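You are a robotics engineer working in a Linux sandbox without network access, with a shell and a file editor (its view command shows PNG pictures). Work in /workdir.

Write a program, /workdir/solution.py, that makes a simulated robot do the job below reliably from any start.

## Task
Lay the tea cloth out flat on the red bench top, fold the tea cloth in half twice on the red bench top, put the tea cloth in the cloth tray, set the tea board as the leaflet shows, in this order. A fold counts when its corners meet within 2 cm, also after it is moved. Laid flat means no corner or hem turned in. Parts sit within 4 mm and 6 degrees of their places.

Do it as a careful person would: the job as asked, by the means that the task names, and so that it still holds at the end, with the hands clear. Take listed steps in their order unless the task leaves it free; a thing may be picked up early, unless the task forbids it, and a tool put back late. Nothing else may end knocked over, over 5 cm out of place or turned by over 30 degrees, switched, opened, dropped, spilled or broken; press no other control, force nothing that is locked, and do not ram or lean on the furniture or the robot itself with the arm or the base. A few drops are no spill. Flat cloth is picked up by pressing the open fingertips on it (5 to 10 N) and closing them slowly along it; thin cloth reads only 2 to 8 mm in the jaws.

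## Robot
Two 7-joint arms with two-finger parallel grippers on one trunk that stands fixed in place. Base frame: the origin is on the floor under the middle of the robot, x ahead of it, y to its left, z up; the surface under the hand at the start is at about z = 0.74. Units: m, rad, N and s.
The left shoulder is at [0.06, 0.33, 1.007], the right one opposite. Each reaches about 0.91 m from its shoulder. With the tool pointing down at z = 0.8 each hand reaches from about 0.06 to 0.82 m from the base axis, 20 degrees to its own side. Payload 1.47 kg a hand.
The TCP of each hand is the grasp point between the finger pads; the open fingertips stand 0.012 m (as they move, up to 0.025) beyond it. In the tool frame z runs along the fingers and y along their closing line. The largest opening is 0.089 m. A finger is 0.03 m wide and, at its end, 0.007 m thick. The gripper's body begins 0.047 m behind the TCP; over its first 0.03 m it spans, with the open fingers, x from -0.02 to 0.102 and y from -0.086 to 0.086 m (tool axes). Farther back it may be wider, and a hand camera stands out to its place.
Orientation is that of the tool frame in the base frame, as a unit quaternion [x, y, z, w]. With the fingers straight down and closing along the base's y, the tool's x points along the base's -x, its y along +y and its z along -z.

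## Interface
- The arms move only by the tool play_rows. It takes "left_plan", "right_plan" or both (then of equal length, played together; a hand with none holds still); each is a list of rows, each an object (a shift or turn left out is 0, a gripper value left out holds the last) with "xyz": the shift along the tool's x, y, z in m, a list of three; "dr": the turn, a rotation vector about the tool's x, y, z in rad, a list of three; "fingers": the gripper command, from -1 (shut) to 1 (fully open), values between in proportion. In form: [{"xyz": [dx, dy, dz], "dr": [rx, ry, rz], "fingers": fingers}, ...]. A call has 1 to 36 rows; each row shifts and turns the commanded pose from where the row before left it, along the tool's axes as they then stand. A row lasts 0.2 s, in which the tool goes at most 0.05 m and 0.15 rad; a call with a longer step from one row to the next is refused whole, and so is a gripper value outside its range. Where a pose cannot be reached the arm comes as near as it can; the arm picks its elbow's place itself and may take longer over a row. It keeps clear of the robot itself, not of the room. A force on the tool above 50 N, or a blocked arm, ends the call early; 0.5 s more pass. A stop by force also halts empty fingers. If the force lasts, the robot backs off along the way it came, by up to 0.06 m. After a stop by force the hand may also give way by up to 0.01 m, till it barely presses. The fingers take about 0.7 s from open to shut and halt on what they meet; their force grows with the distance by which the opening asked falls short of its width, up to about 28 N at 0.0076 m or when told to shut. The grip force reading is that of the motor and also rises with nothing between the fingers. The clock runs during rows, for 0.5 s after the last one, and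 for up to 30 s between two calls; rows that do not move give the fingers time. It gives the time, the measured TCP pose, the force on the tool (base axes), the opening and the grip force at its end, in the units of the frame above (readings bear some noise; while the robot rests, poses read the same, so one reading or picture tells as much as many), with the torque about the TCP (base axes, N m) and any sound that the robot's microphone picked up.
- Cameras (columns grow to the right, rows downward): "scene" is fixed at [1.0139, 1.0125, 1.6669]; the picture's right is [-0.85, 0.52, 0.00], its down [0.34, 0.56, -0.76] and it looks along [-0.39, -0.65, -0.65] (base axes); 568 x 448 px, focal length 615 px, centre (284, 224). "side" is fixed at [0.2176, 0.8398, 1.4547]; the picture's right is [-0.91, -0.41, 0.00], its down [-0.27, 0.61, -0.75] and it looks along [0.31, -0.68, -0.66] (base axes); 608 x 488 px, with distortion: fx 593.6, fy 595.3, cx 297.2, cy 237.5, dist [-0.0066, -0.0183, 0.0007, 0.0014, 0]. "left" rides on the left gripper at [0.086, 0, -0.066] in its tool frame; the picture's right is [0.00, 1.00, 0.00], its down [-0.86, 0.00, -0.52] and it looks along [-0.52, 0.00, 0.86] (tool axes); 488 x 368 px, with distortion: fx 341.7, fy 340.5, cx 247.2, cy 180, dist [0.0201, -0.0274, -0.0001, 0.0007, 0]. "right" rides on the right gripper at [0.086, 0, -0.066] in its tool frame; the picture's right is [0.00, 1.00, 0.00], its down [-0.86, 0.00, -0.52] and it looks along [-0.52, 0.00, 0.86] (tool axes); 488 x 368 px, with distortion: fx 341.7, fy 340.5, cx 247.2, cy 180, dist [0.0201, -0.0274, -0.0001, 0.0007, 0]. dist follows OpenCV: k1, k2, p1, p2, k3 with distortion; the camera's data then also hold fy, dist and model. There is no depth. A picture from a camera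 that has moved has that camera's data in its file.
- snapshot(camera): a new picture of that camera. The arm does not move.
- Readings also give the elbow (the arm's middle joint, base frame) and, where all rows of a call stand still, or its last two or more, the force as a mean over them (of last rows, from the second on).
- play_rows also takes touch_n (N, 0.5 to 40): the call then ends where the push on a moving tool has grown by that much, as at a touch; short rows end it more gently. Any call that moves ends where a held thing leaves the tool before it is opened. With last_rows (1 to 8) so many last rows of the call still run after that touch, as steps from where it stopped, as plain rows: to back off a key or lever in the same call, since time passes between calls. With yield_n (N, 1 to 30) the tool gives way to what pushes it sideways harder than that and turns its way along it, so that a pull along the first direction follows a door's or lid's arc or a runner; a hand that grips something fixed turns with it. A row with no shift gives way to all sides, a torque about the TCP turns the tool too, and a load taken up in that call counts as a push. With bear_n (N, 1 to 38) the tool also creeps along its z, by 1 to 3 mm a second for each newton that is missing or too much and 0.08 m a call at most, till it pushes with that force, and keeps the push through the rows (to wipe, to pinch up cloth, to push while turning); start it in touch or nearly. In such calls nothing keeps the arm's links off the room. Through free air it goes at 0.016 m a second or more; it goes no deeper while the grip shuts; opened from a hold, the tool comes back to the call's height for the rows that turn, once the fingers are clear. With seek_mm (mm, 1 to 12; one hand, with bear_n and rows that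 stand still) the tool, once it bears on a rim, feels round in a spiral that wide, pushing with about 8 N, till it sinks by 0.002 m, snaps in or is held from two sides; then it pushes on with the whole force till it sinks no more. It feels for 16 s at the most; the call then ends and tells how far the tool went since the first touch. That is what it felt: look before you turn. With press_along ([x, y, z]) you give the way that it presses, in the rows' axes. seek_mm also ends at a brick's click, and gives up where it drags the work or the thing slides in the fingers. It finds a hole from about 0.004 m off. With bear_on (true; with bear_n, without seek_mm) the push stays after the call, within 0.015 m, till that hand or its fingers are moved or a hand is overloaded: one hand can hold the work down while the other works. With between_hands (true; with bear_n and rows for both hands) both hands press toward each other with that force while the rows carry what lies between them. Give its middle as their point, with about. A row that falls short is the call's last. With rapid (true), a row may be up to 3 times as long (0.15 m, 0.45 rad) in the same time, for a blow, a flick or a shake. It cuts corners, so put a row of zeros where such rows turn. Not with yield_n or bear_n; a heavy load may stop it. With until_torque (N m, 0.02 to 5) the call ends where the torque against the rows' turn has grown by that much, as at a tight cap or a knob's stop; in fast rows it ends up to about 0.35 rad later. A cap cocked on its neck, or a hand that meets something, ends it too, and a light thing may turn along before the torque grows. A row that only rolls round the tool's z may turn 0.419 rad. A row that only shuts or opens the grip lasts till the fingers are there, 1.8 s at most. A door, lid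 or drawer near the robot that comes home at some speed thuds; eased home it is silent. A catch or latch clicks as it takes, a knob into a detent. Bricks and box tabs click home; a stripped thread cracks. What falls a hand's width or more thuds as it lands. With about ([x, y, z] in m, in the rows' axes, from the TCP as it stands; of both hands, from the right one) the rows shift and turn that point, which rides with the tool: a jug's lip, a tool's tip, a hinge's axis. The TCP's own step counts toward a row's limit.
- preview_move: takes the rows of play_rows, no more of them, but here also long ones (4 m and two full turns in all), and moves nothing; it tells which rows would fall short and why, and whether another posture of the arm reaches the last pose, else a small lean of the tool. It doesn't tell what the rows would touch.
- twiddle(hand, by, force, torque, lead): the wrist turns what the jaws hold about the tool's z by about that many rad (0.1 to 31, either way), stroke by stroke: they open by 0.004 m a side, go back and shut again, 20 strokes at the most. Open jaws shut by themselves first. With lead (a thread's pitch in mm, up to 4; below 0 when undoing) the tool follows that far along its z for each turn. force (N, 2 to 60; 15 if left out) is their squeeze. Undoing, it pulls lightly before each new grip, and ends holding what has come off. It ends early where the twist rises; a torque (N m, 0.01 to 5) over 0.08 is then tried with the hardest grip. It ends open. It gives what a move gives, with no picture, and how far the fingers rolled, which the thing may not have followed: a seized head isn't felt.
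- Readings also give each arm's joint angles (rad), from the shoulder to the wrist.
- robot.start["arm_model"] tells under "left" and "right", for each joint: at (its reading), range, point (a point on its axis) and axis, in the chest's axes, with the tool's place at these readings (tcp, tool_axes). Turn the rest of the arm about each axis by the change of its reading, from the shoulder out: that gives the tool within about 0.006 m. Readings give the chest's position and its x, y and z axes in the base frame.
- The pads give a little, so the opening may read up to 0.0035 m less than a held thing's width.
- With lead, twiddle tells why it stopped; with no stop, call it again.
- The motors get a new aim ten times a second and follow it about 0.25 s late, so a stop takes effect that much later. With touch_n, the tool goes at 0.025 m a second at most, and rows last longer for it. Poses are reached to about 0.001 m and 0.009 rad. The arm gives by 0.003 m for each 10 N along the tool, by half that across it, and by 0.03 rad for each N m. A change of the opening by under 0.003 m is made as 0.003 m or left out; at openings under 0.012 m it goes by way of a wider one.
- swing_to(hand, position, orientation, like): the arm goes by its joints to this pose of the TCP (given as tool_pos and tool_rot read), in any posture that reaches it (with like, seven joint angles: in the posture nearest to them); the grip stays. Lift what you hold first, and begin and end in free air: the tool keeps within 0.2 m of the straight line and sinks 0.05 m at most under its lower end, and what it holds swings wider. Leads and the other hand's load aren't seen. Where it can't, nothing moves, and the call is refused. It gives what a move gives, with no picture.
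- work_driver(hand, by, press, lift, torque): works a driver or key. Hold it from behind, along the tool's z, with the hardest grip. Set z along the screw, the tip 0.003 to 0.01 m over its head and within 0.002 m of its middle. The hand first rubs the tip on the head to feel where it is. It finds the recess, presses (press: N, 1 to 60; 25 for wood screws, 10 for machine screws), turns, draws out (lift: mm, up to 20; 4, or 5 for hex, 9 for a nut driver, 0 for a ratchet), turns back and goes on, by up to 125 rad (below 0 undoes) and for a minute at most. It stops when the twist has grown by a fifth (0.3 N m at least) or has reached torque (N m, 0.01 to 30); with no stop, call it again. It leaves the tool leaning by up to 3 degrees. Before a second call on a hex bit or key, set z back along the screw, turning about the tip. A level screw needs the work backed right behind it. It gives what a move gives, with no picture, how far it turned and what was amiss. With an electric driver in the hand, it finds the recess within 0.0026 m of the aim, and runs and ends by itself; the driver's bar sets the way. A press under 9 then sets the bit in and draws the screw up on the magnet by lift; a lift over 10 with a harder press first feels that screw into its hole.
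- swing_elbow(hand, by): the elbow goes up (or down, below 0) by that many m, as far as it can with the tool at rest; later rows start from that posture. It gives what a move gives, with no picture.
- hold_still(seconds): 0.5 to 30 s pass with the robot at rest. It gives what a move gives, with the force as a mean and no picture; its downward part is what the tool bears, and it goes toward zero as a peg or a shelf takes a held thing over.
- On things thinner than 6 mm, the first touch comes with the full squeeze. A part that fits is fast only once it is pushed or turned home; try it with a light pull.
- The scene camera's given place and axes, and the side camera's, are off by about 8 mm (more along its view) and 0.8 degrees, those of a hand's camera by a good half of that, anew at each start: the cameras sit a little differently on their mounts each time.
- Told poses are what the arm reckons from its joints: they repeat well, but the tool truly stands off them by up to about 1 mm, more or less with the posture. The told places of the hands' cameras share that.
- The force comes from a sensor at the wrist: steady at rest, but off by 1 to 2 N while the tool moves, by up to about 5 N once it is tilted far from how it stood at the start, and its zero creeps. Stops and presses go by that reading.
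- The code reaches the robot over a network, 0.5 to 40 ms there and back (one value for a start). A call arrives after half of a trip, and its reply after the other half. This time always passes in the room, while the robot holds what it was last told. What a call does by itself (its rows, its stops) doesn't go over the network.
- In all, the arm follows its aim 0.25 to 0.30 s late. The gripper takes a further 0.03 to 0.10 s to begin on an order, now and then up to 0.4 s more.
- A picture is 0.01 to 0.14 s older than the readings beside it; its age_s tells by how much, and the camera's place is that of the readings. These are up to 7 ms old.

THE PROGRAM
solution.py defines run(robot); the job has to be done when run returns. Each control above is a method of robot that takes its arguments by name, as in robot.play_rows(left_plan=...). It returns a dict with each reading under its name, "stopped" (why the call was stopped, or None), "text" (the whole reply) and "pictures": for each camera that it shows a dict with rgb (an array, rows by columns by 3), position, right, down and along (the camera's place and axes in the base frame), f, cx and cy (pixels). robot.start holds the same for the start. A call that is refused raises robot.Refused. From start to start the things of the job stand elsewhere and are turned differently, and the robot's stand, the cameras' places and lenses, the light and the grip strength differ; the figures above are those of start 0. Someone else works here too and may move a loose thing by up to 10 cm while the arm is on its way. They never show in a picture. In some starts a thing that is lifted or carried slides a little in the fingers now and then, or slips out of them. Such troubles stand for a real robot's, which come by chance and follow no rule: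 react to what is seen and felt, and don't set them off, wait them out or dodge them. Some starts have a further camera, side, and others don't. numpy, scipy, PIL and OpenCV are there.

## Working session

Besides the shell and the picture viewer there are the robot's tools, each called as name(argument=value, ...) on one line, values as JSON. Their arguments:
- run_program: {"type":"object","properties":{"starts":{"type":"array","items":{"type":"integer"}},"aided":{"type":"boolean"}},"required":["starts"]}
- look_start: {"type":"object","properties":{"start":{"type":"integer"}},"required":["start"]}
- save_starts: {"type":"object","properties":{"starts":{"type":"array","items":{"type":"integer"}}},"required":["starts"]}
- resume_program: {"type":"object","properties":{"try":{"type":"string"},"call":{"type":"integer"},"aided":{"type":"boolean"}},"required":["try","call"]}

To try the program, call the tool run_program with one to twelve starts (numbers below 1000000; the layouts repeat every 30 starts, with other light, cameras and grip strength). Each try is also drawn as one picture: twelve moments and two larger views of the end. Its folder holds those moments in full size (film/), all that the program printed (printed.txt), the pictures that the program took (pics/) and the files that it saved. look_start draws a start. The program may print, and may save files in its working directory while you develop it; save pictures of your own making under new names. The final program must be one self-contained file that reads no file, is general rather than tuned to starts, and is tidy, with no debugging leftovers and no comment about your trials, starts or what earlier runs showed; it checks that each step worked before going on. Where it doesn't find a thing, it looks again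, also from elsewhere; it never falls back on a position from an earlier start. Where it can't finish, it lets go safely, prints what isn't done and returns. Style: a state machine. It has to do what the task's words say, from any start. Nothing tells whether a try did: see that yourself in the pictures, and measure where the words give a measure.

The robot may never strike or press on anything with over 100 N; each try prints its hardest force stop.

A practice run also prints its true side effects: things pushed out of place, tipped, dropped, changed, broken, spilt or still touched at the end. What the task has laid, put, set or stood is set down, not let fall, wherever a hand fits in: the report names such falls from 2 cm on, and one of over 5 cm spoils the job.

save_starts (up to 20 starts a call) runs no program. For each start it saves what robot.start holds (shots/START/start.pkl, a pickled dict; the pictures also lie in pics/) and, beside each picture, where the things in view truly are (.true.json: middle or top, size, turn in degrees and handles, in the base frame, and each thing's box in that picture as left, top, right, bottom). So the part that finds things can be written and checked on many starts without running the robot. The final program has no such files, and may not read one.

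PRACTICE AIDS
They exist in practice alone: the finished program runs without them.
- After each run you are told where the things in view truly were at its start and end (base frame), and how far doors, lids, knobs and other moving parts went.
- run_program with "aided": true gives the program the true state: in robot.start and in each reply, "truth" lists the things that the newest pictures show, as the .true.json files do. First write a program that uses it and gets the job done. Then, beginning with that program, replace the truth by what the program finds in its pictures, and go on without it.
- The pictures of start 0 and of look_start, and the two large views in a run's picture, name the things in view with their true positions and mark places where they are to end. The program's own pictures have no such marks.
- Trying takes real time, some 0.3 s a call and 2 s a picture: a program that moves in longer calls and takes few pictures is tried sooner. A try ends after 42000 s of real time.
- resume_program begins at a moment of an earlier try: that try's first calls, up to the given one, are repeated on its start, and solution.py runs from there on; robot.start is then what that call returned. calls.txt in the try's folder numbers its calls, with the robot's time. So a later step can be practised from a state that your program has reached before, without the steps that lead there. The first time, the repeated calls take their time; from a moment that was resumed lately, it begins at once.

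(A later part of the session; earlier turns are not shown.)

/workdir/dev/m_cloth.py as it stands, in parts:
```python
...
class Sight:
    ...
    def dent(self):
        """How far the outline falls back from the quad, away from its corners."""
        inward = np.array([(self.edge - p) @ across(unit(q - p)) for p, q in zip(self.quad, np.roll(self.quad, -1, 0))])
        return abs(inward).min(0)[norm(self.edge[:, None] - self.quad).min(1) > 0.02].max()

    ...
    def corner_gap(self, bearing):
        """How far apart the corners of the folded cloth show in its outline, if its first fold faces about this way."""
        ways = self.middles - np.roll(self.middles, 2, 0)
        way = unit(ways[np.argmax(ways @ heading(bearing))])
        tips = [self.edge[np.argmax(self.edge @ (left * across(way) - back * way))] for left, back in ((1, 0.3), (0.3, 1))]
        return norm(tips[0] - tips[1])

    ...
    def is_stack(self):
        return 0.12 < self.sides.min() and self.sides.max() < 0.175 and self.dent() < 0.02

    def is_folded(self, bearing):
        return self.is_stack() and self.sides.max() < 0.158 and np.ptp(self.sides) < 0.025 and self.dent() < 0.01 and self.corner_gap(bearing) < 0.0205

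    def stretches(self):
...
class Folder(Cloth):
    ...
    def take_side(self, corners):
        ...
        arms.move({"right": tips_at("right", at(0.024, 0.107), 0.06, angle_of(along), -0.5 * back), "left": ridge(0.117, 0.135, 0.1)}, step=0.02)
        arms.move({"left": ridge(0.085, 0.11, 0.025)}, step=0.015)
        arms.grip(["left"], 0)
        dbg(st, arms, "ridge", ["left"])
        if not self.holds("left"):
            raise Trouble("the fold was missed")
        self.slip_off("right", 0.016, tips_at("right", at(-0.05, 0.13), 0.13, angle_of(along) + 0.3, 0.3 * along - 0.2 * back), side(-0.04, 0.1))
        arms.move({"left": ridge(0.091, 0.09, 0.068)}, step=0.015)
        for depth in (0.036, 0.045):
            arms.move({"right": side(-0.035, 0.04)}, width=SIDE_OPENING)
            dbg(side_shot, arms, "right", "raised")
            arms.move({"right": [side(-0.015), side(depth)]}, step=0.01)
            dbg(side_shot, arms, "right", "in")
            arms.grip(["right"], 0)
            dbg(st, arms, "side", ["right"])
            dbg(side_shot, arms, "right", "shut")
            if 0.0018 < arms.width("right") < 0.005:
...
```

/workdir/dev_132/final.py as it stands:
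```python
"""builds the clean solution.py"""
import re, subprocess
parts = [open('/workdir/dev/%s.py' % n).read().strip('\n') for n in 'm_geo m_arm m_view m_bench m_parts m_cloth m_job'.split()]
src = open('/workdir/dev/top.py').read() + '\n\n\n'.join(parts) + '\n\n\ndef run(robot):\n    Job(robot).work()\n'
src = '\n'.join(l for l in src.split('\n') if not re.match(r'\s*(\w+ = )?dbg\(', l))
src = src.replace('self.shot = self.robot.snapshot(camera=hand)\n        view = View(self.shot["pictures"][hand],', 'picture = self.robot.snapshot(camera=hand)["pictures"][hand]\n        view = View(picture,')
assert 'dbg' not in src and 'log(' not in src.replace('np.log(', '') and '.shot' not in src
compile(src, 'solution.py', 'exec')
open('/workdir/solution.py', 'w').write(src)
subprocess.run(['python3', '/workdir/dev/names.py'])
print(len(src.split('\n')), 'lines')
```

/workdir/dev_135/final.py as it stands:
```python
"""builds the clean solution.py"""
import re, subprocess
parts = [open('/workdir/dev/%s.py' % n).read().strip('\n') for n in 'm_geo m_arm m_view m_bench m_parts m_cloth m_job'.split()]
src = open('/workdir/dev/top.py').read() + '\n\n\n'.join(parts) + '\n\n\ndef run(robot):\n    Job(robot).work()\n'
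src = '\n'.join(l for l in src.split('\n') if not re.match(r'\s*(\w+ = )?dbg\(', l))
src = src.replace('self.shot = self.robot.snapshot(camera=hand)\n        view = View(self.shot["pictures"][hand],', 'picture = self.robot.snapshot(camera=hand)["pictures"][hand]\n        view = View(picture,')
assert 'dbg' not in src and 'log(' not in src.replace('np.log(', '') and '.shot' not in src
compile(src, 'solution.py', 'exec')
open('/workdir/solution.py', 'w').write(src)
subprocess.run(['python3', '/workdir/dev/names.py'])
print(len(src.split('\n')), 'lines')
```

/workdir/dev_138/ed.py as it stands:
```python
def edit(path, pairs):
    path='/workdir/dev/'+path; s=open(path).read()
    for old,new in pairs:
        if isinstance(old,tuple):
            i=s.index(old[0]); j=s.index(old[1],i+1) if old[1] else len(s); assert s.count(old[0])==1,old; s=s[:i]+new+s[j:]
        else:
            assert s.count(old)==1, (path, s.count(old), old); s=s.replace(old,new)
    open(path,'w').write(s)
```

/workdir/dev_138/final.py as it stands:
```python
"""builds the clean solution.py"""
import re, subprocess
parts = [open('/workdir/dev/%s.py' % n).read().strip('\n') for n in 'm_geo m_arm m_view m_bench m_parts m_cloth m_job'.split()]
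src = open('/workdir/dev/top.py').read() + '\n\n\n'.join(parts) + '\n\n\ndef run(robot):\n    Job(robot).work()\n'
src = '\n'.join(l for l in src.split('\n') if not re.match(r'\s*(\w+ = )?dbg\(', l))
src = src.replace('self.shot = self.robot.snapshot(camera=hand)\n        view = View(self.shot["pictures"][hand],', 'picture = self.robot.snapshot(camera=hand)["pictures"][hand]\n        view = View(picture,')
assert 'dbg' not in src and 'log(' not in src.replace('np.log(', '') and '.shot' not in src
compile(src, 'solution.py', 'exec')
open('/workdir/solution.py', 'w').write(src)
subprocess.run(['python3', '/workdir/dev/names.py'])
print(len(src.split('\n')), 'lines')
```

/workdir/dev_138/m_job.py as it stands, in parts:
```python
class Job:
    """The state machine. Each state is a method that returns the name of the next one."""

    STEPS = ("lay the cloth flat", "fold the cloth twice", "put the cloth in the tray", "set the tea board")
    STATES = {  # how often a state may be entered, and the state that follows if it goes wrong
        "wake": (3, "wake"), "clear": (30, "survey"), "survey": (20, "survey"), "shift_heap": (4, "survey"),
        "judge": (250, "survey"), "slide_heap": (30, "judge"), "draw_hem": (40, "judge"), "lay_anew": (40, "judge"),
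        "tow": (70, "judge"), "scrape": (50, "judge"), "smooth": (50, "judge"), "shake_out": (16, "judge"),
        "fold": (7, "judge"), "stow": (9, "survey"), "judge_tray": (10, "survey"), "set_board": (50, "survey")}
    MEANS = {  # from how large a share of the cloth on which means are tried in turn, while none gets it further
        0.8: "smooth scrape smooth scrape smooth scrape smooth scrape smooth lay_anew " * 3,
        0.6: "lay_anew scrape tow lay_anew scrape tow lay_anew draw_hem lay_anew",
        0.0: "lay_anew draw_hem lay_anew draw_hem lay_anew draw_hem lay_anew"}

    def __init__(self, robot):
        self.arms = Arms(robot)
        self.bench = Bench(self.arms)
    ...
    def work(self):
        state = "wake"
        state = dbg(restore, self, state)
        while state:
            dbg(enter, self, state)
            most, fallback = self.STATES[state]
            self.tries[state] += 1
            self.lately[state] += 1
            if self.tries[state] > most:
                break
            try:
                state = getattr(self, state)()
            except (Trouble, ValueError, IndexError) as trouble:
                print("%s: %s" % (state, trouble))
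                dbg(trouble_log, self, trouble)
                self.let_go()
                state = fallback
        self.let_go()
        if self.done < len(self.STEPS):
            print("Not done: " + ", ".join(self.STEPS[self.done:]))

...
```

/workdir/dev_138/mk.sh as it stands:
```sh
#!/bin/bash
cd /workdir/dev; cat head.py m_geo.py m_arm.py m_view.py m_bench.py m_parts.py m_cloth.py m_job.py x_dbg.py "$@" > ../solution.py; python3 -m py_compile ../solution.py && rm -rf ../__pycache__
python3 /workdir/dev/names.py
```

```bash
cd /workdir; cat dev/top.py dev/m_arm.py
```

```text
"""Lays the tea cloth flat, folds it twice, puts it in the tray and sets the tea board.

The program is a state machine (Job). It sees with the two hands' cameras alone; Bench keeps
what they have shown, Parts moves the tea set, and Spreader and Folder handle the cloth.
"""
from collections import Counter, namedtuple
from contextlib import contextmanager, suppress
from itertools import chain, permutations, product

import cv2
import numpy as np
from scipy import ndimage, optimize, spatial
from scipy.spatial.transform import Rotation as Rot

HOME = {"left": np.array([0.44, 0.45, 1.1, PI, 0, 0]), "right": np.array([0.5, -0.27, 1.1, PI, 0, 0])}


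def row_between(start, end):
    back = rotation(start).T
    return {"xyz": (back @ (end - start)[:3]).tolist(), "dr": Rot.from_matrix(back @ rotation(end)).as_rotvec().tolist()}


class Arms:
    """Moves both arms through lists of poses and keeps the last readings."""

    def __init__(self, robot):
        self.robot = robot
        self.last = robot.start
        self.mounts = {hand: np.zeros(6) for hand in HANDS}
        self.rest = {"left": pose_at("left", [0.42, 0.58, 1.08], PI), "right": pose_at("right", [0.5, -0.35, 1.08], PI)}

    def pose(self, hand):
        yaw, lean = attitude(Rot.from_quat(self.last[hand + "_tool_rot"]).as_matrix())
        return np.r_[self.last[hand + "_tool_pos"], yaw, lean]

    def width(self, hand):
        return self.last[hand + "_width"]

    def pull(self, hand):
        """The level part of the force on a hand."""
        return np.array(self.last[hand + "_ft_force"]) * [1, 1, 0]

    def tip(self, hand):
        pose = self.pose(hand)
        return pose[:3] + tip_length(self.width(hand)) * rotation(pose)[:, 2]

    def call(self, control, **arguments):
        try:
            self.last = control(**arguments)
        except self.robot.Refused as refusal:
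            raise Trouble("a call was refused: %s" % refusal) from None
        return self.last["stopped"]

    def play(self, plans, **options):
        return self.call(self.robot.play_rows, **{hand + "_plan": rows for hand, rows in plans.items()}, **options)

    def tracks(self, ways, step=0.045, turn=0.13):
        """Cuts ways into steps. Close to the bench, a hand sinks slowly, so that it meets nothing hard at speed."""
        stages = np.array([np.vstack([self.pose(hand), way]) for hand, way in ways.items()])
        stages[..., 3] = [[easy_yaw(hand, p) + twist(hand, p, p[3]) for p in own] for hand, own in zip(ways, stages)]
        legs = np.diff(stages, axis=1)
        sinks = -legs[..., 2] * (stages[:, 1:, 2] < BENCH_Z + 0.07)
        counts = np.ceil(np.max([norm(legs[..., :3]) / step, norm(legs[..., 3:]) / turn, sinks / 0.01], axis=(0, 1)) + 1e-6).astype(int)
        return {hand: np.vstack([own[:1]] + [np.linspace(own[i], own[i + 1], n + 1)[1:] for i, n in enumerate(counts)])
                for hand, own in zip(ways, stages)}

    def move(self, ways, step=0.045, turn=0.13, width=None, **options):
        """Takes each hand through its poses. Returns why it stopped if options allow a stop."""
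        ways = {hand: np.array([pose_at(hand, p[:3], p[3], p[4:]) for p in np.atleast_2d(way)]) for hand, way in ways.items()}
        if step <= 0.005:
            self.wait(0.5)
        plans = {hand: [row_between(*pair) for pair in zip(poses, poses[1:])] for hand, poses in self.tracks(ways, step, turn).items()}
        if width is not None:
            for rows in plans.values():
                rows[0]["fingers"] = finger_command(width)
        for first in range(0, len(next(iter(plans.values()))), 36):
            stopped = self.play({hand: rows[first:first + 36] for hand, rows in plans.items()}, **options)
            if stopped and options:
                return stopped
            if stopped:
                raise Trouble("a move was stopped: " + str(stopped))
        for hand, way in ways.items():
            if norm(self.pose(hand)[:3] - way[-1, :3]) > (0.04 if "bear_n" in options else 0.015):
                dbg(log, "SHORT", hand, way[-1], self.pose(hand), self.last[hand + "_joint angles"])
                raise Trouble("the %s hand fell short" % hand)
        return None

    def cross(self, ways, **options):
        """Takes hands through free air. They turn only while they are well apart, and go one after the other if that leaves more room."""
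        def apart(poses, hand):
            return poses[hand] + [0, SIDE[hand] * np.clip((0.34 - poses["left"][1] + poses["right"][1]) / len(ways), 0, 0.12), 0, 0, 0, 0]

        def room(order):
            return round(min(0.01, *(arm_gap(dict(zip(order, poses))) for poses in zip(*self.tracks(order).values()))), 2)

        here = {hand: self.pose(hand) for hand in HANDS}
        there = {**here, **{hand: way[0] for hand, way in ways.items()}}
        wide = {hand: [apart(here, hand), apart(there, hand)] for hand in ways}
        orders = [wide] + [{first: wide[first] + wide[first][1:], second: wide[second][:1] + wide[second]} for first, second in permutations(ways, 2)]
        orders = [{hand: [*order[hand], *way] for hand, way in ways.items()} for order in orders]
        self.move(max(orders, key=room) if len(ways) > 1 else orders[0], **options)

    def shift(self, hands, by, **options):
        return self.move({hand: self.pose(hand) + np.r_[by, 0, 0, 0] for hand in hands}, **options)

    def nudge(self, steps, **options):
        """Shifts each hand by its steps from where it was last told to be, as while it presses on something."""
        return self.play({hand: [{"xyz": (rotation(self.pose(hand)).T @ step).tolist()} for step in own]
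                          for hand, own in steps.items()}, **options)

    def grip(self, hands, width):
        self.play({hand: [{"fingers": finger_command(width)}] for hand in hands})

    def wait(self, seconds):
        self.call(self.robot.hold_still, seconds=seconds)

    def swing(self, hand, pose):
        """Goes to a pose by the joints, into the posture with the elbow up and the wrist untwisted."""
        bearing = easy_yaw(hand, pose) - PI
        like = [-SIDE[hand] * bearing, -0.3, 0, 2.0, 0, 1.4, 0]
        self.call(self.robot.swing_to, hand=hand, position=pose[:3].tolist(), like=like,
                  orientation=Rot.from_matrix(rotation(pose)).as_quat().tolist())

    def askew(self, hand):
        """Whether an elbow has wandered aside, or the upper arm has wound up against the first joint."""
        pan, _, roll = self.last[hand + "_joint angles"][:3]
        return abs(roll) > 0.5 or abs(pan - roll) > 1.0 or self.last[hand + "_elbow"][2] < SHOULDER[hand][2] + 0.2

    def halfway(self, hand):
        """A pose on the way to the place of rest that keeps the wrist away from the shoulder."""
        pose = self.pose(hand)
        middle = (pose + self.rest[hand]) / 2
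        middle[:2] += unit(middle[:2] - SHOULDER[hand][:2]) * max(0.44 - reach(hand, middle), 0)
        middle[3] = easy_yaw(hand, middle) + (twist(hand, pose, pose[3]) + twist(hand, self.rest[hand], PI)) / 2
        return middle

    def park(self, hands):
        """Takes hands that are in free air to their places of rest, and brings back their elbows.
        The right elbow comes back first, as a wall may stand on its side."""
        ways = {hand: [self.halfway(hand), self.rest[hand]] for hand in hands
                if norm(self.pose(hand)[:3] - self.rest[hand][:3]) > 0.01 and not (hand == "right" and self.askew(hand))}
        if ways:
            self.cross(ways)
        for hand in filter(self.askew, hands):
            dbg(log, "straighten", hand, np.array(self.last[hand + "_joint angles"][:3]), self.pose(hand)[:3])
            if hand == "right" and arm_gap({hand: HOME[hand], "left": self.pose("left")}) > 0.1:
                self.swing(hand, HOME[hand])
                self.move({hand: self.rest[hand]})
            else:
                self.swing(hand, self.rest[hand])

    def untangle(self):
        """Frees arms that have run into each other or to the end of a joint."""
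        for hand in 2 * HANDS:
            with suppress(Trouble):
                self.shift([hand], [0, 0, 0.05], step=0.02, rapid=False)
            with suppress(Trouble):
                self.shift([hand], 0.1 * unit(HOME[hand][:3] - self.pose(hand)[:3]), step=0.02, rapid=False)
        for hand in 2 * HANDS:
            with suppress(Trouble):
                self.swing(hand, HOME[hand])

    def view(self, hand, settle=0.5):
        self.wait(settle)
        self.shot = self.robot.snapshot(camera=hand)
        view = View(self.shot["pictures"][hand], self.width(hand), self.mounts[hand])
        view.hide(*arm_balls(OTHER[hand], self.pose(OTHER[hand]), np.array(self.last[OTHER[hand] + "_elbow"])))
        return view
```

```bash
cd /workdir/dev; python3 - <<'E'
from ed import edit
edit('m_cloth.py',[("for depth in (0.036, 0.045):","for depth in (0.036, 0.045) * 3:"),
("""        return self.is_stack() and self.sides.max() < 0.158 and np.ptp(self.sides) < 0.025 and self.dent() < 0.01 and self.corner_gap(bearing) < 0.0205
""","""        neat = self.sides.max() < 0.158 and np.ptp(self.sides) < 0.025 and self.dent() < 0.01
        return self.is_stack() and neat and self.corner_gap(bearing) < 0.0205
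""")])
edit('m_job.py',[("""        "judge": (250, "survey"), "slide_heap": (30, "judge"), "draw_hem": (40, "judge"), "lay_anew": (40, "judge"),
        "tow": (70, "judge"), "scrape": (50, "judge"), "smooth": (50, "judge"), "shake_out": (16, "judge"),
""","""        "judge": (500, "survey"), "slide_heap": (80, "judge"), "draw_hem": (100, "judge"), "lay_anew": (80, "judge"),
        "tow": (70, "judge"), "scrape": (60, "judge"), "smooth": (60, "judge"), "shake_out": (40, "judge"),
"""),
("""    STATES = {  # how""","""    LONGEST = 11000  # seconds after which no more is tried on the cloth
    STATES = {  # how"""),
("""            if self.tries[state] > most:
""","""            if self.tries[state] > most or (self.arms.last["time"] > self.LONGEST and not self.done):
""")])
E
cd /workdir; dev/mk.sh e30.py; timeout 560 python3 dev/mock3.py -q 107 2>&1 | tail -30
```

```text
clock 12:36:42
== 107
zone [.525 .   ] near .325 far .76 parts 8
stow q [0 0 0]
   REACH left slide_jaws 0.657 [ 0.801  0.402  0.777  2.092  0.053 -0.039]
107 calls 574 time 990 cpu 28 Counter({'set_board': 15, 'judge': 8, 'clear': 5, 'scrape': 3, 'smooth': 2, 'wake': 1, 'shake_out': 1, 'tow': 1, 'fold': 1, 'stow': 1, 'judge_tray': 1, 'survey': 1})
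```

```bash
cd /workdir/dev; python3 final.py; cd ..; cp solution.py solution_146.py; rm -rf dev_146; mkdir dev_146; cp dev/m_*.py dev/top.py dev_146/; df -h /workdir | tail -1
```

```text
2151 lines
/dev/vda        252G   12G   71G  14% /
```

run_program(starts=[644,645,646,647,648,649,650,651,652,653,654,655])

```text
start 644: the program ran to its end; ended at 1412 s after 739 calls; force stops 0; side effects: none; picture: runs/146_start644/film.png
truly, at the start (base frame, m): tea cloth middle [0.569, 0.057, 0.759], its own corners [[0.524, 0.139, 0.746], [0.523, 0.045, 0.741], [0.541, -0.043, 0.741], [0.64, 0.071, 0.742]], 22% lying open; red bench top top [0.675, 0.08, 0.74], turned -90.0 degrees; tray top [0.577, 0.357, 0.745], turned -85.0 degrees; tea board middle [0.371, 0.356, 0.751], turned -89.0 degrees; brewing pot middle [0.425, -0.395, 0.771], turned 86.0 degrees; leaf caddy middle [0.507, -0.144, 0.772], turned 62.0 degrees; tasting cup middle [0.363, -0.001, 0.759], turned 176.0 degrees; tasting cup middle [0.504, -0.27, 0.759], turned -63.0 degrees; tasting cup middle [0.403, -0.206, 0.759], turned -165.0 degrees; tasting cup middle [0.58, -0.346, 0.759], turned -46.0 degrees; tea strainer middle [0.677, -0.164, 0.762], turned 114.0 degrees; pot lid middle [0.378, -0.302, 0.755], turned 66.0 degrees; cloth tray middle [0.577, 0.357, 0.749], turned -85.0 degrees
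truly, at the end (base frame, m): tea cloth middle [0.577, 0.367, 0.751], its own corners [[0.506, 0.298, 0.751], [0.52, 0.296, 0.754], [0.512, 0.292, 0.746], [0.513, 0.291, 0.747]], 26% lying open; red bench top top [0.675, 0.08, 0.74], turned -90.0 degrees; tray top [0.576, 0.368, 0.745], turned -85.0 degrees; tea board middle [0.365, 0.358, 0.751], turned -89.0 degrees; brewing pot middle [0.403, 0.407, 0.783], turned -165.0 degrees; leaf caddy middle [0.404, 0.311, 0.784], turned 109.0 degrees; tasting cup middle [0.325, 0.452, 0.771], turned -115.0 degrees; tasting cup middle [0.328, 0.326, 0.771], turned -38.0 degrees; tasting cup middle [0.329, 0.262, 0.771], turned -143.0 degrees; tasting cup middle [0.326, 0.389, 0.771], turned 83.0 degrees; tea strainer middle [0.404, 0.407, 0.8], turned 167.0 degrees; pot lid middle [0.405, 0.407, 0.825], turned 162.0 degrees; cloth tray middle [0.576, 0.368, 0.749], turned -85.0 degrees

start 645: the program ran to its end; ended at 2500 s after 1135 calls; force stops 3, the hardest at 72 N; side effects: none; picture: runs/146_start645/film.png
truly, at the start (base frame, m): tea cloth middle [0.482, 0.211, 0.76], its own corners [[0.463, 0.308, 0.743], [0.443, 0.218, 0.741], [0.44, 0.113, 0.741], [0.557, 0.185, 0.741]], 19% lying open; red bench top top [0.575, 0.23, 0.74], turned -90.0 degrees; tray top [0.516, 0.551, 0.745], turned -94.0 degrees; tea board middle [0.288, 0.514, 0.751], turned -85.0 degrees; brewing pot middle [0.24, 0.064, 0.771], turned -74.0 degrees; leaf caddy middle [0.359, -0.163, 0.772], turned 44.0 degrees; tasting cup middle [0.189, 0.148, 0.759], turned -170.0 degrees; tasting cup middle [0.319, 0.001, 0.759], turned -114.0 degrees; tasting cup middle [0.448, -0.217, 0.759], turned -163.0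 degrees; tasting cup middle [0.52, 0.097, 0.759], turned 98.0 degrees; tea strainer middle [0.223, -0.05, 0.762], turned 58.0 degrees; pot lid middle [0.441, -0.048, 0.755], turned 89.0 degrees; leaflet middle [0.716, 0.172, 0.873], turned -85.0 degrees; cloth tray middle [0.516, 0.551, 0.749], turned -94.0 degrees
truly, at the end (base frame, m): tea cloth middle [0.513, 0.558, 0.75], its own corners [[0.433, 0.508, 0.757], [0.431, 0.511, 0.751], [0.43, 0.497, 0.748], [0.441, 0.492, 0.746]], 26% lying open; red bench top top [0.575, 0.23, 0.74], turned -90.0 degrees; tray top [0.517, 0.56, 0.745], turned -94.0 degrees; tea board middle [0.29, 0.509, 0.751], turned -85.0 degrees; brewing pot middle [0.324, 0.56, 0.783], turned -91.0 degrees; leaf caddy middle [0.332, 0.464, 0.784], turned 176.0 degrees; tasting cup middle [0.255, 0.473, 0.771], turned -86.0 degrees; tasting cup middle [0.26, 0.41, 0.771], turned -38.0 degrees; tasting cup middle [0.249, 0.537, 0.771], turned -61.0 degrees; tasting cup middle [0.243, 0.601, 0.771], turned -167.0 degrees; tea strainer middle [0.323, 0.559, 0.8], turned -135.0 degrees; pot lid middle [0.324, 0.56, 0.825], turned 172.0 degrees; cloth tray middle [0.517, 0.56, 0.749], turned -94.0 degrees
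draw_hem: a move was stopped: stopped in row 3 (left hand): the force on the tool passed its limit at 60 N (the readings are from after the stop); the commanded pose is now the measured one
letting go: a move was stopped: stopped in row 3 (right hand): the force on the tool passed its limit at 72 N (the readings are from after the stop); the commanded pose is now the measured one

start 646: the program ran to its end; ended at 1163 s after 594 calls; force stops 0; side effects: none; picture: runs/146_start646/film.png
truly, at the start (base frame, m): tea cloth middle [0.597, 0.28, 0.762], its own corners [[0.566, 0.375, 0.742], [0.537, 0.287, 0.755], [0.526, 0.192, 0.741], [0.707, 0.289, 0.741]], 26% lying open; red bench top top [0.725, 0.23, 0.74], turned -90.0 degrees; tray top [0.758, 0.529, 0.745], turned -96.0 degrees; tea board middle [0.423, 0.496, 0.751], turned -90.0 degrees; brewing pot middle [0.682, -0.111, 0.771], turned -125.0 degrees; leaf caddy middle [0.456, 0.116, 0.772], turned -19.0 degrees; tasting cup middle [0.41, 0.295, 0.759], turned 160.0 degrees; tasting cup middle [0.491, 0.006, 0.759], turned 117.0 degrees; tasting cup middle [0.557, -0.067, 0.759], turned 169.0 degrees; tasting cup middle [0.649, 0.08, 0.759], turned 81.0 degrees; tea strainer middle [0.51, -0.184, 0.762], turned 166.0 degrees; pot lid middle [0.418, 0.206, 0.755], turned 53.0 degrees
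truly, at the end (base frame, m): tea cloth middle [0.761, 0.543, 0.751], its own corners [[0.678, 0.491, 0.75], [0.68, 0.493, 0.752], [0.68, 0.486, 0.753], [0.683, 0.488, 0.749]], 25% lying open; red bench top top [0.725, 0.23, 0.74], turned -90.0 degrees; tray top [0.759, 0.536, 0.745], turned -96.0 degrees; tea board middle [0.422, 0.496, 0.751], turned -90.0 degrees; brewing pot middle [0.46, 0.543, 0.783], turned -48.0 degrees; leaf caddy middle [0.46, 0.447, 0.784], turned 28.0 degrees; tasting cup middle [0.384, 0.527, 0.771], turned -152.0 degrees; tasting cup middle [0.384, 0.4, 0.771], turned -159.0 degrees; tasting cup middle [0.384, 0.591, 0.771], turned -123.0 degrees; tasting cup middle [0.385, 0.465, 0.771], turned 164.0 degrees; tea strainer middle [0.46, 0.543, 0.8], turned -105.0 degrees; pot lid middle [0.461, 0.543, 0.825], turned 102.0 degrees

start 647: the program ran to its end; ended at 1691 s after 819 calls; force stops 0; side effects: none; picture: runs/146_start647/film.png
truly, at the start (base frame, m): tea cloth middle [0.639, -0.038, 0.757], its own corners [[0.628, 0.06, 0.744], [0.582, -0.018, 0.741], [0.562, -0.111, 0.741], [0.726, -0.059, 0.742]], 25% lying open; red bench top top [0.725, 0.03, 0.74], turned -90.0 degrees; tray top [0.741, 0.363, 0.745], turned -68.0 degrees; tea board middle [0.452, 0.388, 0.751], turned -84.0 degrees; brewing pot middle [0.426, -0.268, 0.771], turned -46.0 degrees; leaf caddy middle [0.632, -0.284, 0.772], turned -25.0 degrees; tasting cup middle [0.408, 0.042, 0.759], turned -174.0 degrees; tasting cup middle [0.751, -0.375, 0.759], turned 174.0 degrees; tasting cup middle [0.415, -0.125, 0.759], turned 65.0 degrees; tasting cup middle [0.552, -0.166, 0.759], turned 52.0 degrees; tea strainer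 middle [0.56, -0.495, 0.762], turned -150.0 degrees; pot lid middle [0.383, -0.402, 0.755], turned -79.0 degrees
truly, at the end (base frame, m): tea cloth middle [0.742, 0.362, 0.75], its own corners [[0.646, 0.381, 0.746], [0.649, 0.38, 0.748], [0.641, 0.383, 0.749], [0.648, 0.376, 0.751]], 26% lying open; red bench top top [0.725, 0.03, 0.74], turned -90.0 degrees; tray top [0.741, 0.363, 0.745], turned -68.0 degrees; tea board middle [0.438, 0.374, 0.751], turned -80.0 degrees; brewing pot middle [0.466, 0.429, 0.783], turned 48.0 degrees; leaf caddy middle [0.484, 0.334, 0.784], turned 52.0 degrees; tasting cup middle [0.384, 0.463, 0.771], turned -110.0 degrees; tasting cup middle [0.417, 0.274, 0.771], turned -139.0 degrees; tasting cup middle [0.395, 0.4, 0.771], turned 162.0 degrees; tasting cup middle [0.406, 0.335, 0.771], turned 65.0 degrees; tea strainer middle [0.468, 0.43, 0.8], turned -27.0 degrees; pot lid middle [0.468, 0.431, 0.825], turned 34.0 degrees
set_board: the grip on the cup is not right

start 648: the program ran to its end; ended at 3329 s after 1498 calls; force stops 0; side effects: none; picture: runs/146_start648/film.png
truly, at the start (base frame, m): tea cloth middle [0.653, -0.095, 0.758], its own corners [[0.606, -0.007, 0.745], [0.605, -0.104, 0.741], [0.617, -0.183, 0.741], [0.734, -0.077, 0.741]], 24% lying open; red bench top top [0.775, -0.12, 0.74], turned -90.0 degrees; tray top [0.72, 0.224, 0.745], turned -90.0 degrees; tea board middle [0.502, 0.312, 0.751], turned -92.0 degrees; brewing pot middle [0.762, -0.308, 0.771], turned -55.0 degrees; leaf caddy middle [0.434, -0.11, 0.772], turned -61.0 degrees; tasting cup middle [0.676, -0.392, 0.759], turned -34.0 degrees; tasting cup middle [0.453, -0.191, 0.759], turned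 -135.0 degrees; tasting cup middle [0.584, -0.52, 0.759], turned -33.0 degrees; tasting cup middle [0.528, -0.336, 0.759], turned 133.0 degrees; tea strainer middle [0.451, -0.302, 0.762], turned -5.0 degrees; pot lid middle [0.66, -0.287, 0.755], turned 129.0 degrees; cloth tray middle [0.72, 0.224, 0.749], turned -90.0 degrees
truly, at the end (base frame, m): tea cloth middle [0.717, 0.237, 0.749], its own corners [[0.645, 0.172, 0.756], [0.64, 0.175, 0.746], [0.64, 0.177, 0.748], [0.639, 0.179, 0.757]], 26% lying open; red bench top top [0.775, -0.12, 0.74], turned -90.0 degrees; tray top [0.721, 0.246, 0.745], turned -89.0 degrees; tea board middle [0.502, 0.312, 0.751], turned -92.0 degrees; brewing pot middle [0.541, 0.358, 0.783], turned 24.0 degrees; leaf caddy middle [0.537, 0.263, 0.784], turned -20.0 degrees; tasting cup middle [0.465, 0.345, 0.771], turned 91.0 degrees; tasting cup middle [0.467, 0.409, 0.771], turned -69.0 degrees; tasting cup middle [0.462, 0.282, 0.771], turned 11.0 degrees; tasting cup middle [0.461, 0.217, 0.771], turned 166.0 degrees; tea strainer middle [0.543, 0.358, 0.8], turned 72.0 degrees; pot lid middle [0.542, 0.358, 0.825], turned -157.0 degrees
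lay_anew: the pinch holds no cloth
fold: the first fold is not clean

start 649: the program ran to its end; ended at 1310 s after 653 calls; force stops 0; side effects: none; picture: runs/146_start649/film.png
truly, at the start (base frame, m): tea cloth middle [0.513, 0.277, 0.772], its own corners [[0.499, 0.378, 0.741], [0.469, 0.29, 0.751], [0.454, 0.177, 0.789], [0.584, 0.296, 0.742]], 21% lying open; red bench top top [0.725, 0.33, 0.74], turned -90.0 degrees; tray top [0.743, 0.666, 0.745], turned -115.0 degrees; tea board middle [0.434, 0.589, 0.751], turned -85.0 degrees; brewing pot middle [0.489, 0.17, 0.771], turned 23.0 degrees; leaf caddy middle [0.42, 0.052, 0.772], turned -146.0 degrees; tasting cup middle [0.587, 0.095, 0.759], turned -42.0 degrees; tasting cup middle [0.496, -0.021, 0.759], turned -179.0 degrees; tasting cup middle [0.714, 0.193, 0.759], turned 167.0 degrees; tasting cup middle [0.615, -0.06, 0.759], turned -145.0 degrees; tea strainer middle [0.463, -0.167, 0.762], turned 120.0 degrees; pot lid middle [0.422, 0.328, 0.755], turned 110.0 degrees
truly, at the end (base frame, m): tea cloth middle [0.742, 0.665, 0.751], its own corners [[0.65, 0.629, 0.749], [0.659, 0.626, 0.752], [0.652, 0.625, 0.746], [0.651, 0.629, 0.747]], 25% lying open; red bench top top [0.725, 0.33, 0.74], turned -90.0 degrees; tray top [0.743, 0.666, 0.745], turned -115.0 degrees; tea board middle [0.434, 0.586, 0.751], turned -85.0 degrees; brewing pot middle [0.468, 0.638, 0.783], turned 86.0 degrees; leaf caddy middle [0.476, 0.543, 0.784], turned -80.0 degrees; tasting cup middle [0.404, 0.488, 0.771], turned 30.0 degrees; tasting cup middle [0.393, 0.615, 0.771], turned -90.0 degrees; tasting cup middle [0.398, 0.55, 0.771], turned -75.0 degrees; tasting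 cup middle [0.388, 0.68, 0.771], turned -74.0 degrees; tea strainer middle [0.468, 0.639, 0.8], turned -148.0 degrees; pot lid middle [0.468, 0.64, 0.825], turned 152.0 degrees

start 650: the program ran to its end; ended at 3084 s after 1438 calls; force stops 0; side effects: none; picture: runs/146_start650/film.png
truly, at the start (base frame, m): tea cloth middle [0.641, 0.176, 0.757], its own corners [[0.642, 0.268, 0.746], [0.588, 0.207, 0.741], [0.57, 0.106, 0.741], [0.739, 0.162, 0.766]], 24% lying open; red bench top top [0.725, 0.23, 0.74], turned -90.0 degrees; tray top [0.697, 0.589, 0.745], turned -70.0 degrees; tea board middle [0.444, 0.588, 0.751], turned -83.0 degrees; brewing pot middle [0.42, 0.313, 0.771], turned 59.0 degrees; leaf caddy middle [0.471, 0.052, 0.772], turned -155.0 degrees; tasting cup middle [0.694, -0.193, 0.759], turned -142.0 degrees; tasting cup middle [0.533, -0.132, 0.759], turned 151.0 degrees; tasting cup middle [0.658, -0.095, 0.759], turned -123.0 degrees; tasting cup middle [0.407, -0.154, 0.759], turned 165.0 degrees; tea strainer middle [0.537, -0.232, 0.762], turned -131.0 degrees; pot lid middle [0.444, -0.252, 0.755], turned 149.0 degrees; cloth tray middle [0.697, 0.589, 0.749], turned -70.0 degrees
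truly, at the end (base frame, m): tea cloth middle [0.708, 0.597, 0.75], its own corners [[0.616, 0.631, 0.75], [0.615, 0.633, 0.752], [0.615, 0.622, 0.751], [0.615, 0.628, 0.747]], 25% lying open; red bench top top [0.725, 0.23, 0.74], turned -90.0 degrees; tray top [0.697, 0.59, 0.745], turned -70.0 degrees; tea board middle [0.45, 0.593, 0.751], turned -79.0 degrees; brewing pot middle [0.479, 0.647, 0.783], turned 104.0 degrees; leaf caddy middle [0.497, 0.552, 0.784], turned -96.0 degrees; tasting cup middle [0.395, 0.679, 0.771], turned -36.0 degrees; tasting cup middle [0.43, 0.491, 0.771], turned -88.0 degrees; tasting cup middle [0.408, 0.618, 0.771], turned -21.0 degrees; tasting cup middle [0.419, 0.554, 0.771], turned -78.0 degrees; tea strainer middle [0.479, 0.646, 0.8], turned -25.0 degrees; pot lid middle [0.479, 0.646, 0.825], turned -109.0 degrees; cloth tray middle [0.697, 0.59, 0.749], turned -70.0 degrees
draw_hem: the left hand fell short
letting go: the left hand fell short
draw_hem: the left hand fell short
letting go: the left hand fell short
set_board: the lid does not go into its place

start 651: the program ran to its end; ended at 2059 s after 1032 calls; force stops 0; side effects: none; picture: runs/146_start651/film.png
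truly, at the start (base frame, m): tea cloth middle [0.551, 0.237, 0.757], its own corners [[0.525, 0.33, 0.745], [0.505, 0.234, 0.741], [0.496, 0.142, 0.741], [0.656, 0.241, 0.741]], 27% lying open; red bench top top [0.625, 0.23, 0.74], turned -90.0 degrees; tray top [0.606, 0.529, 0.745], turned -107.0 degrees; tea board middle [0.359, 0.46, 0.751], turned -88.0 degrees; brewing pot middle [0.464, 0.011, 0.771], turned -36.0 degrees; leaf caddy middle [0.591, 0.017, 0.772], turned 59.0 degrees; tasting cup middle [0.341, 0.242, 0.759], turned -97.0 degrees; tasting cup middle [0.262, 0.276, 0.759], turned 67.0 degrees; tasting cup middle [0.571, -0.225, 0.759], turned -137.0 degrees; tasting cup middle [0.543, -0.069, 0.759], turned 84.0 degrees; tea strainer middle [0.388, -0.188, 0.762], turned -130.0 degrees; pot lid middle [0.712, -0.082, 0.755], turned -31.0 degrees; cloth tray middle [0.606, 0.529, 0.749], turned -107.0 degrees
truly, at the end (base frame, m): tea cloth middle [0.612, 0.537, 0.751], its own corners [[0.527, 0.489, 0.751], [0.528, 0.485, 0.746], [0.529, 0.492, 0.748], [0.52, 0.498, 0.748]], 25% lying open; red bench top top [0.625, 0.23, 0.74], turned -90.0 degrees; tray top [0.608, 0.537, 0.745], turned -107.0 degrees; tea board middle [0.36, 0.468, 0.751], turned -86.0 degrees; brewing pot middle [0.395, 0.518, 0.783], turned 32.0 degrees; leaf caddy middle [0.401, 0.423, 0.784], turned 117.0 degrees; tasting cup middle [0.316, 0.56, 0.771], turned -60.0 degrees; tasting cup middle [0.32, 0.497, 0.771], turned 115.0 degrees; tasting cup middle [0.323, 0.433, 0.771], turned -120.0 degrees; tasting cup middle [0.328, 0.37, 0.771], turned 93.0 degrees; tea strainer middle [0.396, 0.518, 0.8], turned -43.0 degrees; pot lid middle [0.396, 0.519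, 0.825], turned 42.0 degrees; cloth tray middle [0.608, 0.537, 0.749], turned -107.0 degrees
set_board: the pot does not go into its place
set_board: a move was stopped: stopped in row 34 (left hand): the held thing left the tool; the commanded pose is now the measured one
set_board: a move was stopped: stopped in row 22 (left hand): the held thing left the tool; the commanded pose is now the measured one
set_board: the caddy does not go into its place

start 652: the program ran to its end; ended at 1239 s after 636 calls; force stops 0; side effects: none; picture: runs/146_start652/film.png
truly, at the start (base frame, m): tea cloth middle [0.526, 0.188, 0.759], its own corners [[0.487, 0.269, 0.749], [0.472, 0.179, 0.741], [0.472, 0.111, 0.741], [0.598, 0.196, 0.743]], 24% lying open; red bench top top [0.675, 0.18, 0.74], turned -90.0 degrees; tray top [0.673, 0.527, 0.745], turned -121.0 degrees; tea board middle [0.397, 0.424, 0.751], turned -87.0 degrees; brewing pot middle [0.343, -0.074, 0.771], turned -16.0 degrees; leaf caddy middle [0.457, 0.013, 0.772], turned -32.0 degrees; tasting cup middle [0.677, -0.129, 0.759], turned -165.0 degrees; tasting cup middle [0.517, -0.233, 0.759], turned 42.0 degrees; tasting cup middle [0.376, -0.219, 0.759], turned -94.0 degrees; tasting cup middle [0.385, -0.331, 0.759], turned 144.0 degrees; tea strainer middle [0.639, 0.046, 0.762], turned -26.0 degrees; pot lid middle [0.337, 0.123, 0.755], turned 146.0 degrees; cloth tray middle [0.673, 0.527, 0.749], turned -121.0 degrees
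truly, at the end (base frame, m): tea cloth middle [0.676, 0.526, 0.75], its own corners [[0.579, 0.494, 0.748], [0.586, 0.495, 0.75], [0.588, 0.498, 0.751], [0.581, 0.493, 0.746]], 26% lying open; red bench top top [0.675, 0.18, 0.74], turned -90.0 degrees; tray top [0.676, 0.532, 0.745], turned -121.0 degrees; tea board middle [0.397, 0.424, 0.751], turned -87.0 degrees; brewing pot middle [0.433, 0.473, 0.783], turned 60.0 degrees; leaf caddy middle [0.437, 0.377, 0.784], turned 14.0 degrees; tasting cup middle [0.354, 0.517, 0.771], turned -78.0 degrees; tasting cup middle [0.357, 0.453, 0.771], turned 155.0 degrees; tasting cup middle [0.364, 0.326, 0.771], turned -77.0 degrees; tasting cup middle [0.36, 0.39, 0.771], turned -178.0 degrees; tea strainer middle [0.432, 0.472, 0.8], turned 21.0 degrees; pot lid middle [0.433, 0.473, 0.825], turned -155.0 degrees; cloth tray middle [0.676, 0.532, 0.749], turned -121.0 degrees

start 653: the program ran to its end; ended at 1191 s after 599 calls; force stops 0; side effects: none; picture: runs/146_start653/film.png
truly, at the start (base frame, m): tea cloth middle [0.511, 0.334, 0.759], its own corners [[0.506, 0.424, 0.746], [0.461, 0.354, 0.741], [0.454, 0.278, 0.745], [0.617, 0.339, 0.741]], 24% lying open; red bench top top [0.625, 0.33, 0.74], turned -90.0 degrees; tray top [0.669, 0.596, 0.745], turned -98.0 degrees; tea board middle [0.349, 0.627, 0.751], turned -93.0 degrees; brewing pot middle [0.589, 0.198, 0.771], turned 131.0 degrees; leaf caddy middle [0.319, -0.038, 0.772], turned -159.0 degrees; tasting cup middle [0.342, 0.333, 0.759], turned 35.0 degrees; tasting cup middle [0.342, -0.188, 0.759], turned -114.0 degrees; tasting cup middle [0.364, 0.126, 0.759], turned 62.0 degrees; tasting cup middle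 [0.477, 0.017, 0.759], turned -6.0 degrees; tea strainer middle [0.501, -0.15, 0.762], turned -71.0 degrees; pot lid middle [0.358, 0.209, 0.755], turned 15.0 degrees; leaflet middle [0.84, 0.204, 0.873], turned -109.0 degrees
truly, at the end (base frame, m): tea cloth middle [0.667, 0.59, 0.75], its own corners [[0.591, 0.531, 0.748], [0.584, 0.533, 0.748], [0.586, 0.53, 0.755], [0.593, 0.532, 0.746]], 26% lying open; red bench top top [0.625, 0.33, 0.74], turned -90.0 degrees; tray top [0.67, 0.601, 0.745], turned -98.0 degrees; tea board middle [0.349, 0.627, 0.751], turned -93.0 degrees; brewing pot middle [0.39, 0.673, 0.783], turned -158.0 degrees; leaf caddy middle [0.385, 0.577, 0.784], turned -67.0 degrees; tasting cup middle [0.317, 0.725, 0.771], turned 70.0 degrees; tasting cup middle [0.307, 0.533, 0.771], turned -35.0 degrees; tasting cup middle [0.313, 0.66, 0.771], turned 134.0 degrees; tasting cup middle [0.31, 0.597, 0.771], turned 82.0 degrees; tea strainer middle [0.391, 0.674, 0.8], turned 19.0 degrees; pot lid middle [0.391, 0.674, 0.825], turned 83.0 degrees; cloth tray middle [0.67, 0.601, 0.749], turned -98.0 degrees

start 654: the program ran to its end; ended at 3450 s after 2121 calls; force stops 0; side effects: none; picture: runs/146_start654/film.png
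truly, at the start (base frame, m): tea cloth middle [0.564, 0.074, 0.756], its own corners [[0.572, 0.166, 0.745], [0.509, 0.107, 0.742], [0.489, 0.039, 0.751], [0.618, 0.04, 0.741]], 25% lying open; red bench top top [0.675, 0.08, 0.74], turned -90.0 degrees; tray top [0.604, 0.427, 0.745], turned -98.0 degrees; tea board middle [0.38, 0.402, 0.751], turned -89.0 degrees; brewing pot middle [0.358, -0.353, 0.771], turned -105.0 degrees; leaf caddy middle [0.76, -0.22, 0.772], turned 23.0 degrees; tasting cup middle [0.332, 0.196, 0.759], turned 97.0 degrees; tasting cup middle [0.605, -0.215, 0.759], turned 14.0 degrees; tasting cup middle [0.357, 0.045, 0.759], turned -95.0 degrees; tasting cup middle [0.635, -0.443, 0.759], turned -17.0 degrees; tea strainer middle [0.478, -0.196, 0.762], turned -110.0 degrees; pot lid middle [0.369, -0.26, 0.755], turned 165.0 degrees
truly, at the end (base frame, m): tea cloth middle [0.603, 0.423, 0.749], its own corners [[0.528, 0.365, 0.762], [0.523, 0.367, 0.746], [0.519, 0.368, 0.748], [0.524, 0.371, 0.762]], 27% lying open; red bench top top [0.675, 0.08, 0.74], turned -90.0 degrees; tray top [0.605, 0.433, 0.745], turned -98.0 degrees; tea board middle [0.379, 0.395, 0.751], turned -91.0 degrees; brewing pot middle [0.417, 0.442, 0.783], turned -2.0 degrees; leaf caddy middle [0.463, 0.346, 0.78], turned 83.0 degrees; tasting cup middle [0.34, 0.6, 0.759], turned 162.0 degrees; tasting cup middle [0.605, -0.215, 0.759], turned 14.0 degrees; tasting cup middle [0.44, 0.621, 0.759], turned -11.0 degrees; tasting cup middle [0.635, -0.443, 0.759], turned -17.0 degrees; tea strainer middle [0.417, 0.44, 0.8], turned -35.0 degrees; pot lid middle [0.417, 0.441, 0.825], turned -112.0 degrees; cloth tray middle [0.605, 0.433, 0.749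], turned -98.0 degrees
the caddy is not in its place
set_board: the caddy is not in view
set_board: the caddy is not in view
set_board: the caddy is not in view
set_board: the caddy is not in view
set_board: the caddy is not in view
set_board: the caddy is not in view
set_board: the caddy is not in view
set_board: the caddy is not in view
set_board: the caddy is not in view
set_board: the caddy is not in view
set_board: the caddy is not in view
set_board: the caddy is not in view
set_board: the caddy is not in view
set_board: the caddy is not in view
set_board: the caddy is not where it was
set_board: the caddy is not in view
set_board: the caddy is not in view
set_board: the caddy is not in view
set_board: the caddy is not where it was
set_board: the caddy is not where it was
Not done: set the tea board

start 655: the program ran to its end; ended at 1361 s after 676 calls; force stops 0; side effects: none; picture: runs/146_start655/film.png
truly, at the start (base frame, m): tea cloth middle [0.535, 0.108, 0.759], its own corners [[0.483, 0.192, 0.747], [0.488, 0.1, 0.741], [0.511, 0.005, 0.741], [0.618, 0.164, 0.741]], 23% lying open; red bench top top [0.675, 0.08, 0.74], turned -90.0 degrees; tray top [0.681, 0.317, 0.745], turned -104.0 degrees; tea board middle [0.38, 0.41, 0.751], turned -88.0 degrees; brewing pot middle [0.352, -0.065, 0.771], turned 36.0 degrees; leaf caddy middle [0.575, -0.282, 0.772], turned -20.0 degrees; tasting cup middle [0.657, -0.192, 0.759], turned -150.0 degrees; tasting cup middle [0.442, -0.268, 0.759], turned -45.0 degrees; tasting cup middle [0.537, -0.207, 0.759], turned 41.0 degrees; tasting cup middle [0.349, -0.247, 0.759], turned -170.0 degrees; tea strainer middle [0.471, -0.373, 0.762], turned 54.0 degrees; pot lid middle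 [0.635, -0.033, 0.755], turned 13.0 degrees; cloth tray middle [0.681, 0.317, 0.749], turned -104.0 degrees
truly, at the end (base frame, m): tea cloth middle [0.678, 0.31, 0.749], its own corners [[0.594, 0.257, 0.748], [0.594, 0.259, 0.749], [0.598, 0.255, 0.751], [0.595, 0.258, 0.746]], 26% lying open; red bench top top [0.675, 0.08, 0.74], turned -90.0 degrees; tray top [0.682, 0.32, 0.745], turned -104.0 degrees; tea board middle [0.369, 0.411, 0.751], turned -89.0 degrees; brewing pot middle [0.406, 0.461, 0.783], turned 100.0 degrees; leaf caddy middle [0.407, 0.365, 0.784], turned 58.0 degrees; tasting cup middle [0.334, 0.315, 0.771], turned 131.0 degrees; tasting cup middle [0.333, 0.378, 0.771], turned -10.0 degrees; tasting cup middle [0.33, 0.442, 0.771], turned -174.0 degrees; tasting cup middle [0.328, 0.506, 0.771], turned -86.0 degrees; tea strainer middle [0.406, 0.46, 0.8], turned 159.0 degrees; pot lid middle [0.406, 0.46, 0.825], turned 67.0 degrees
```

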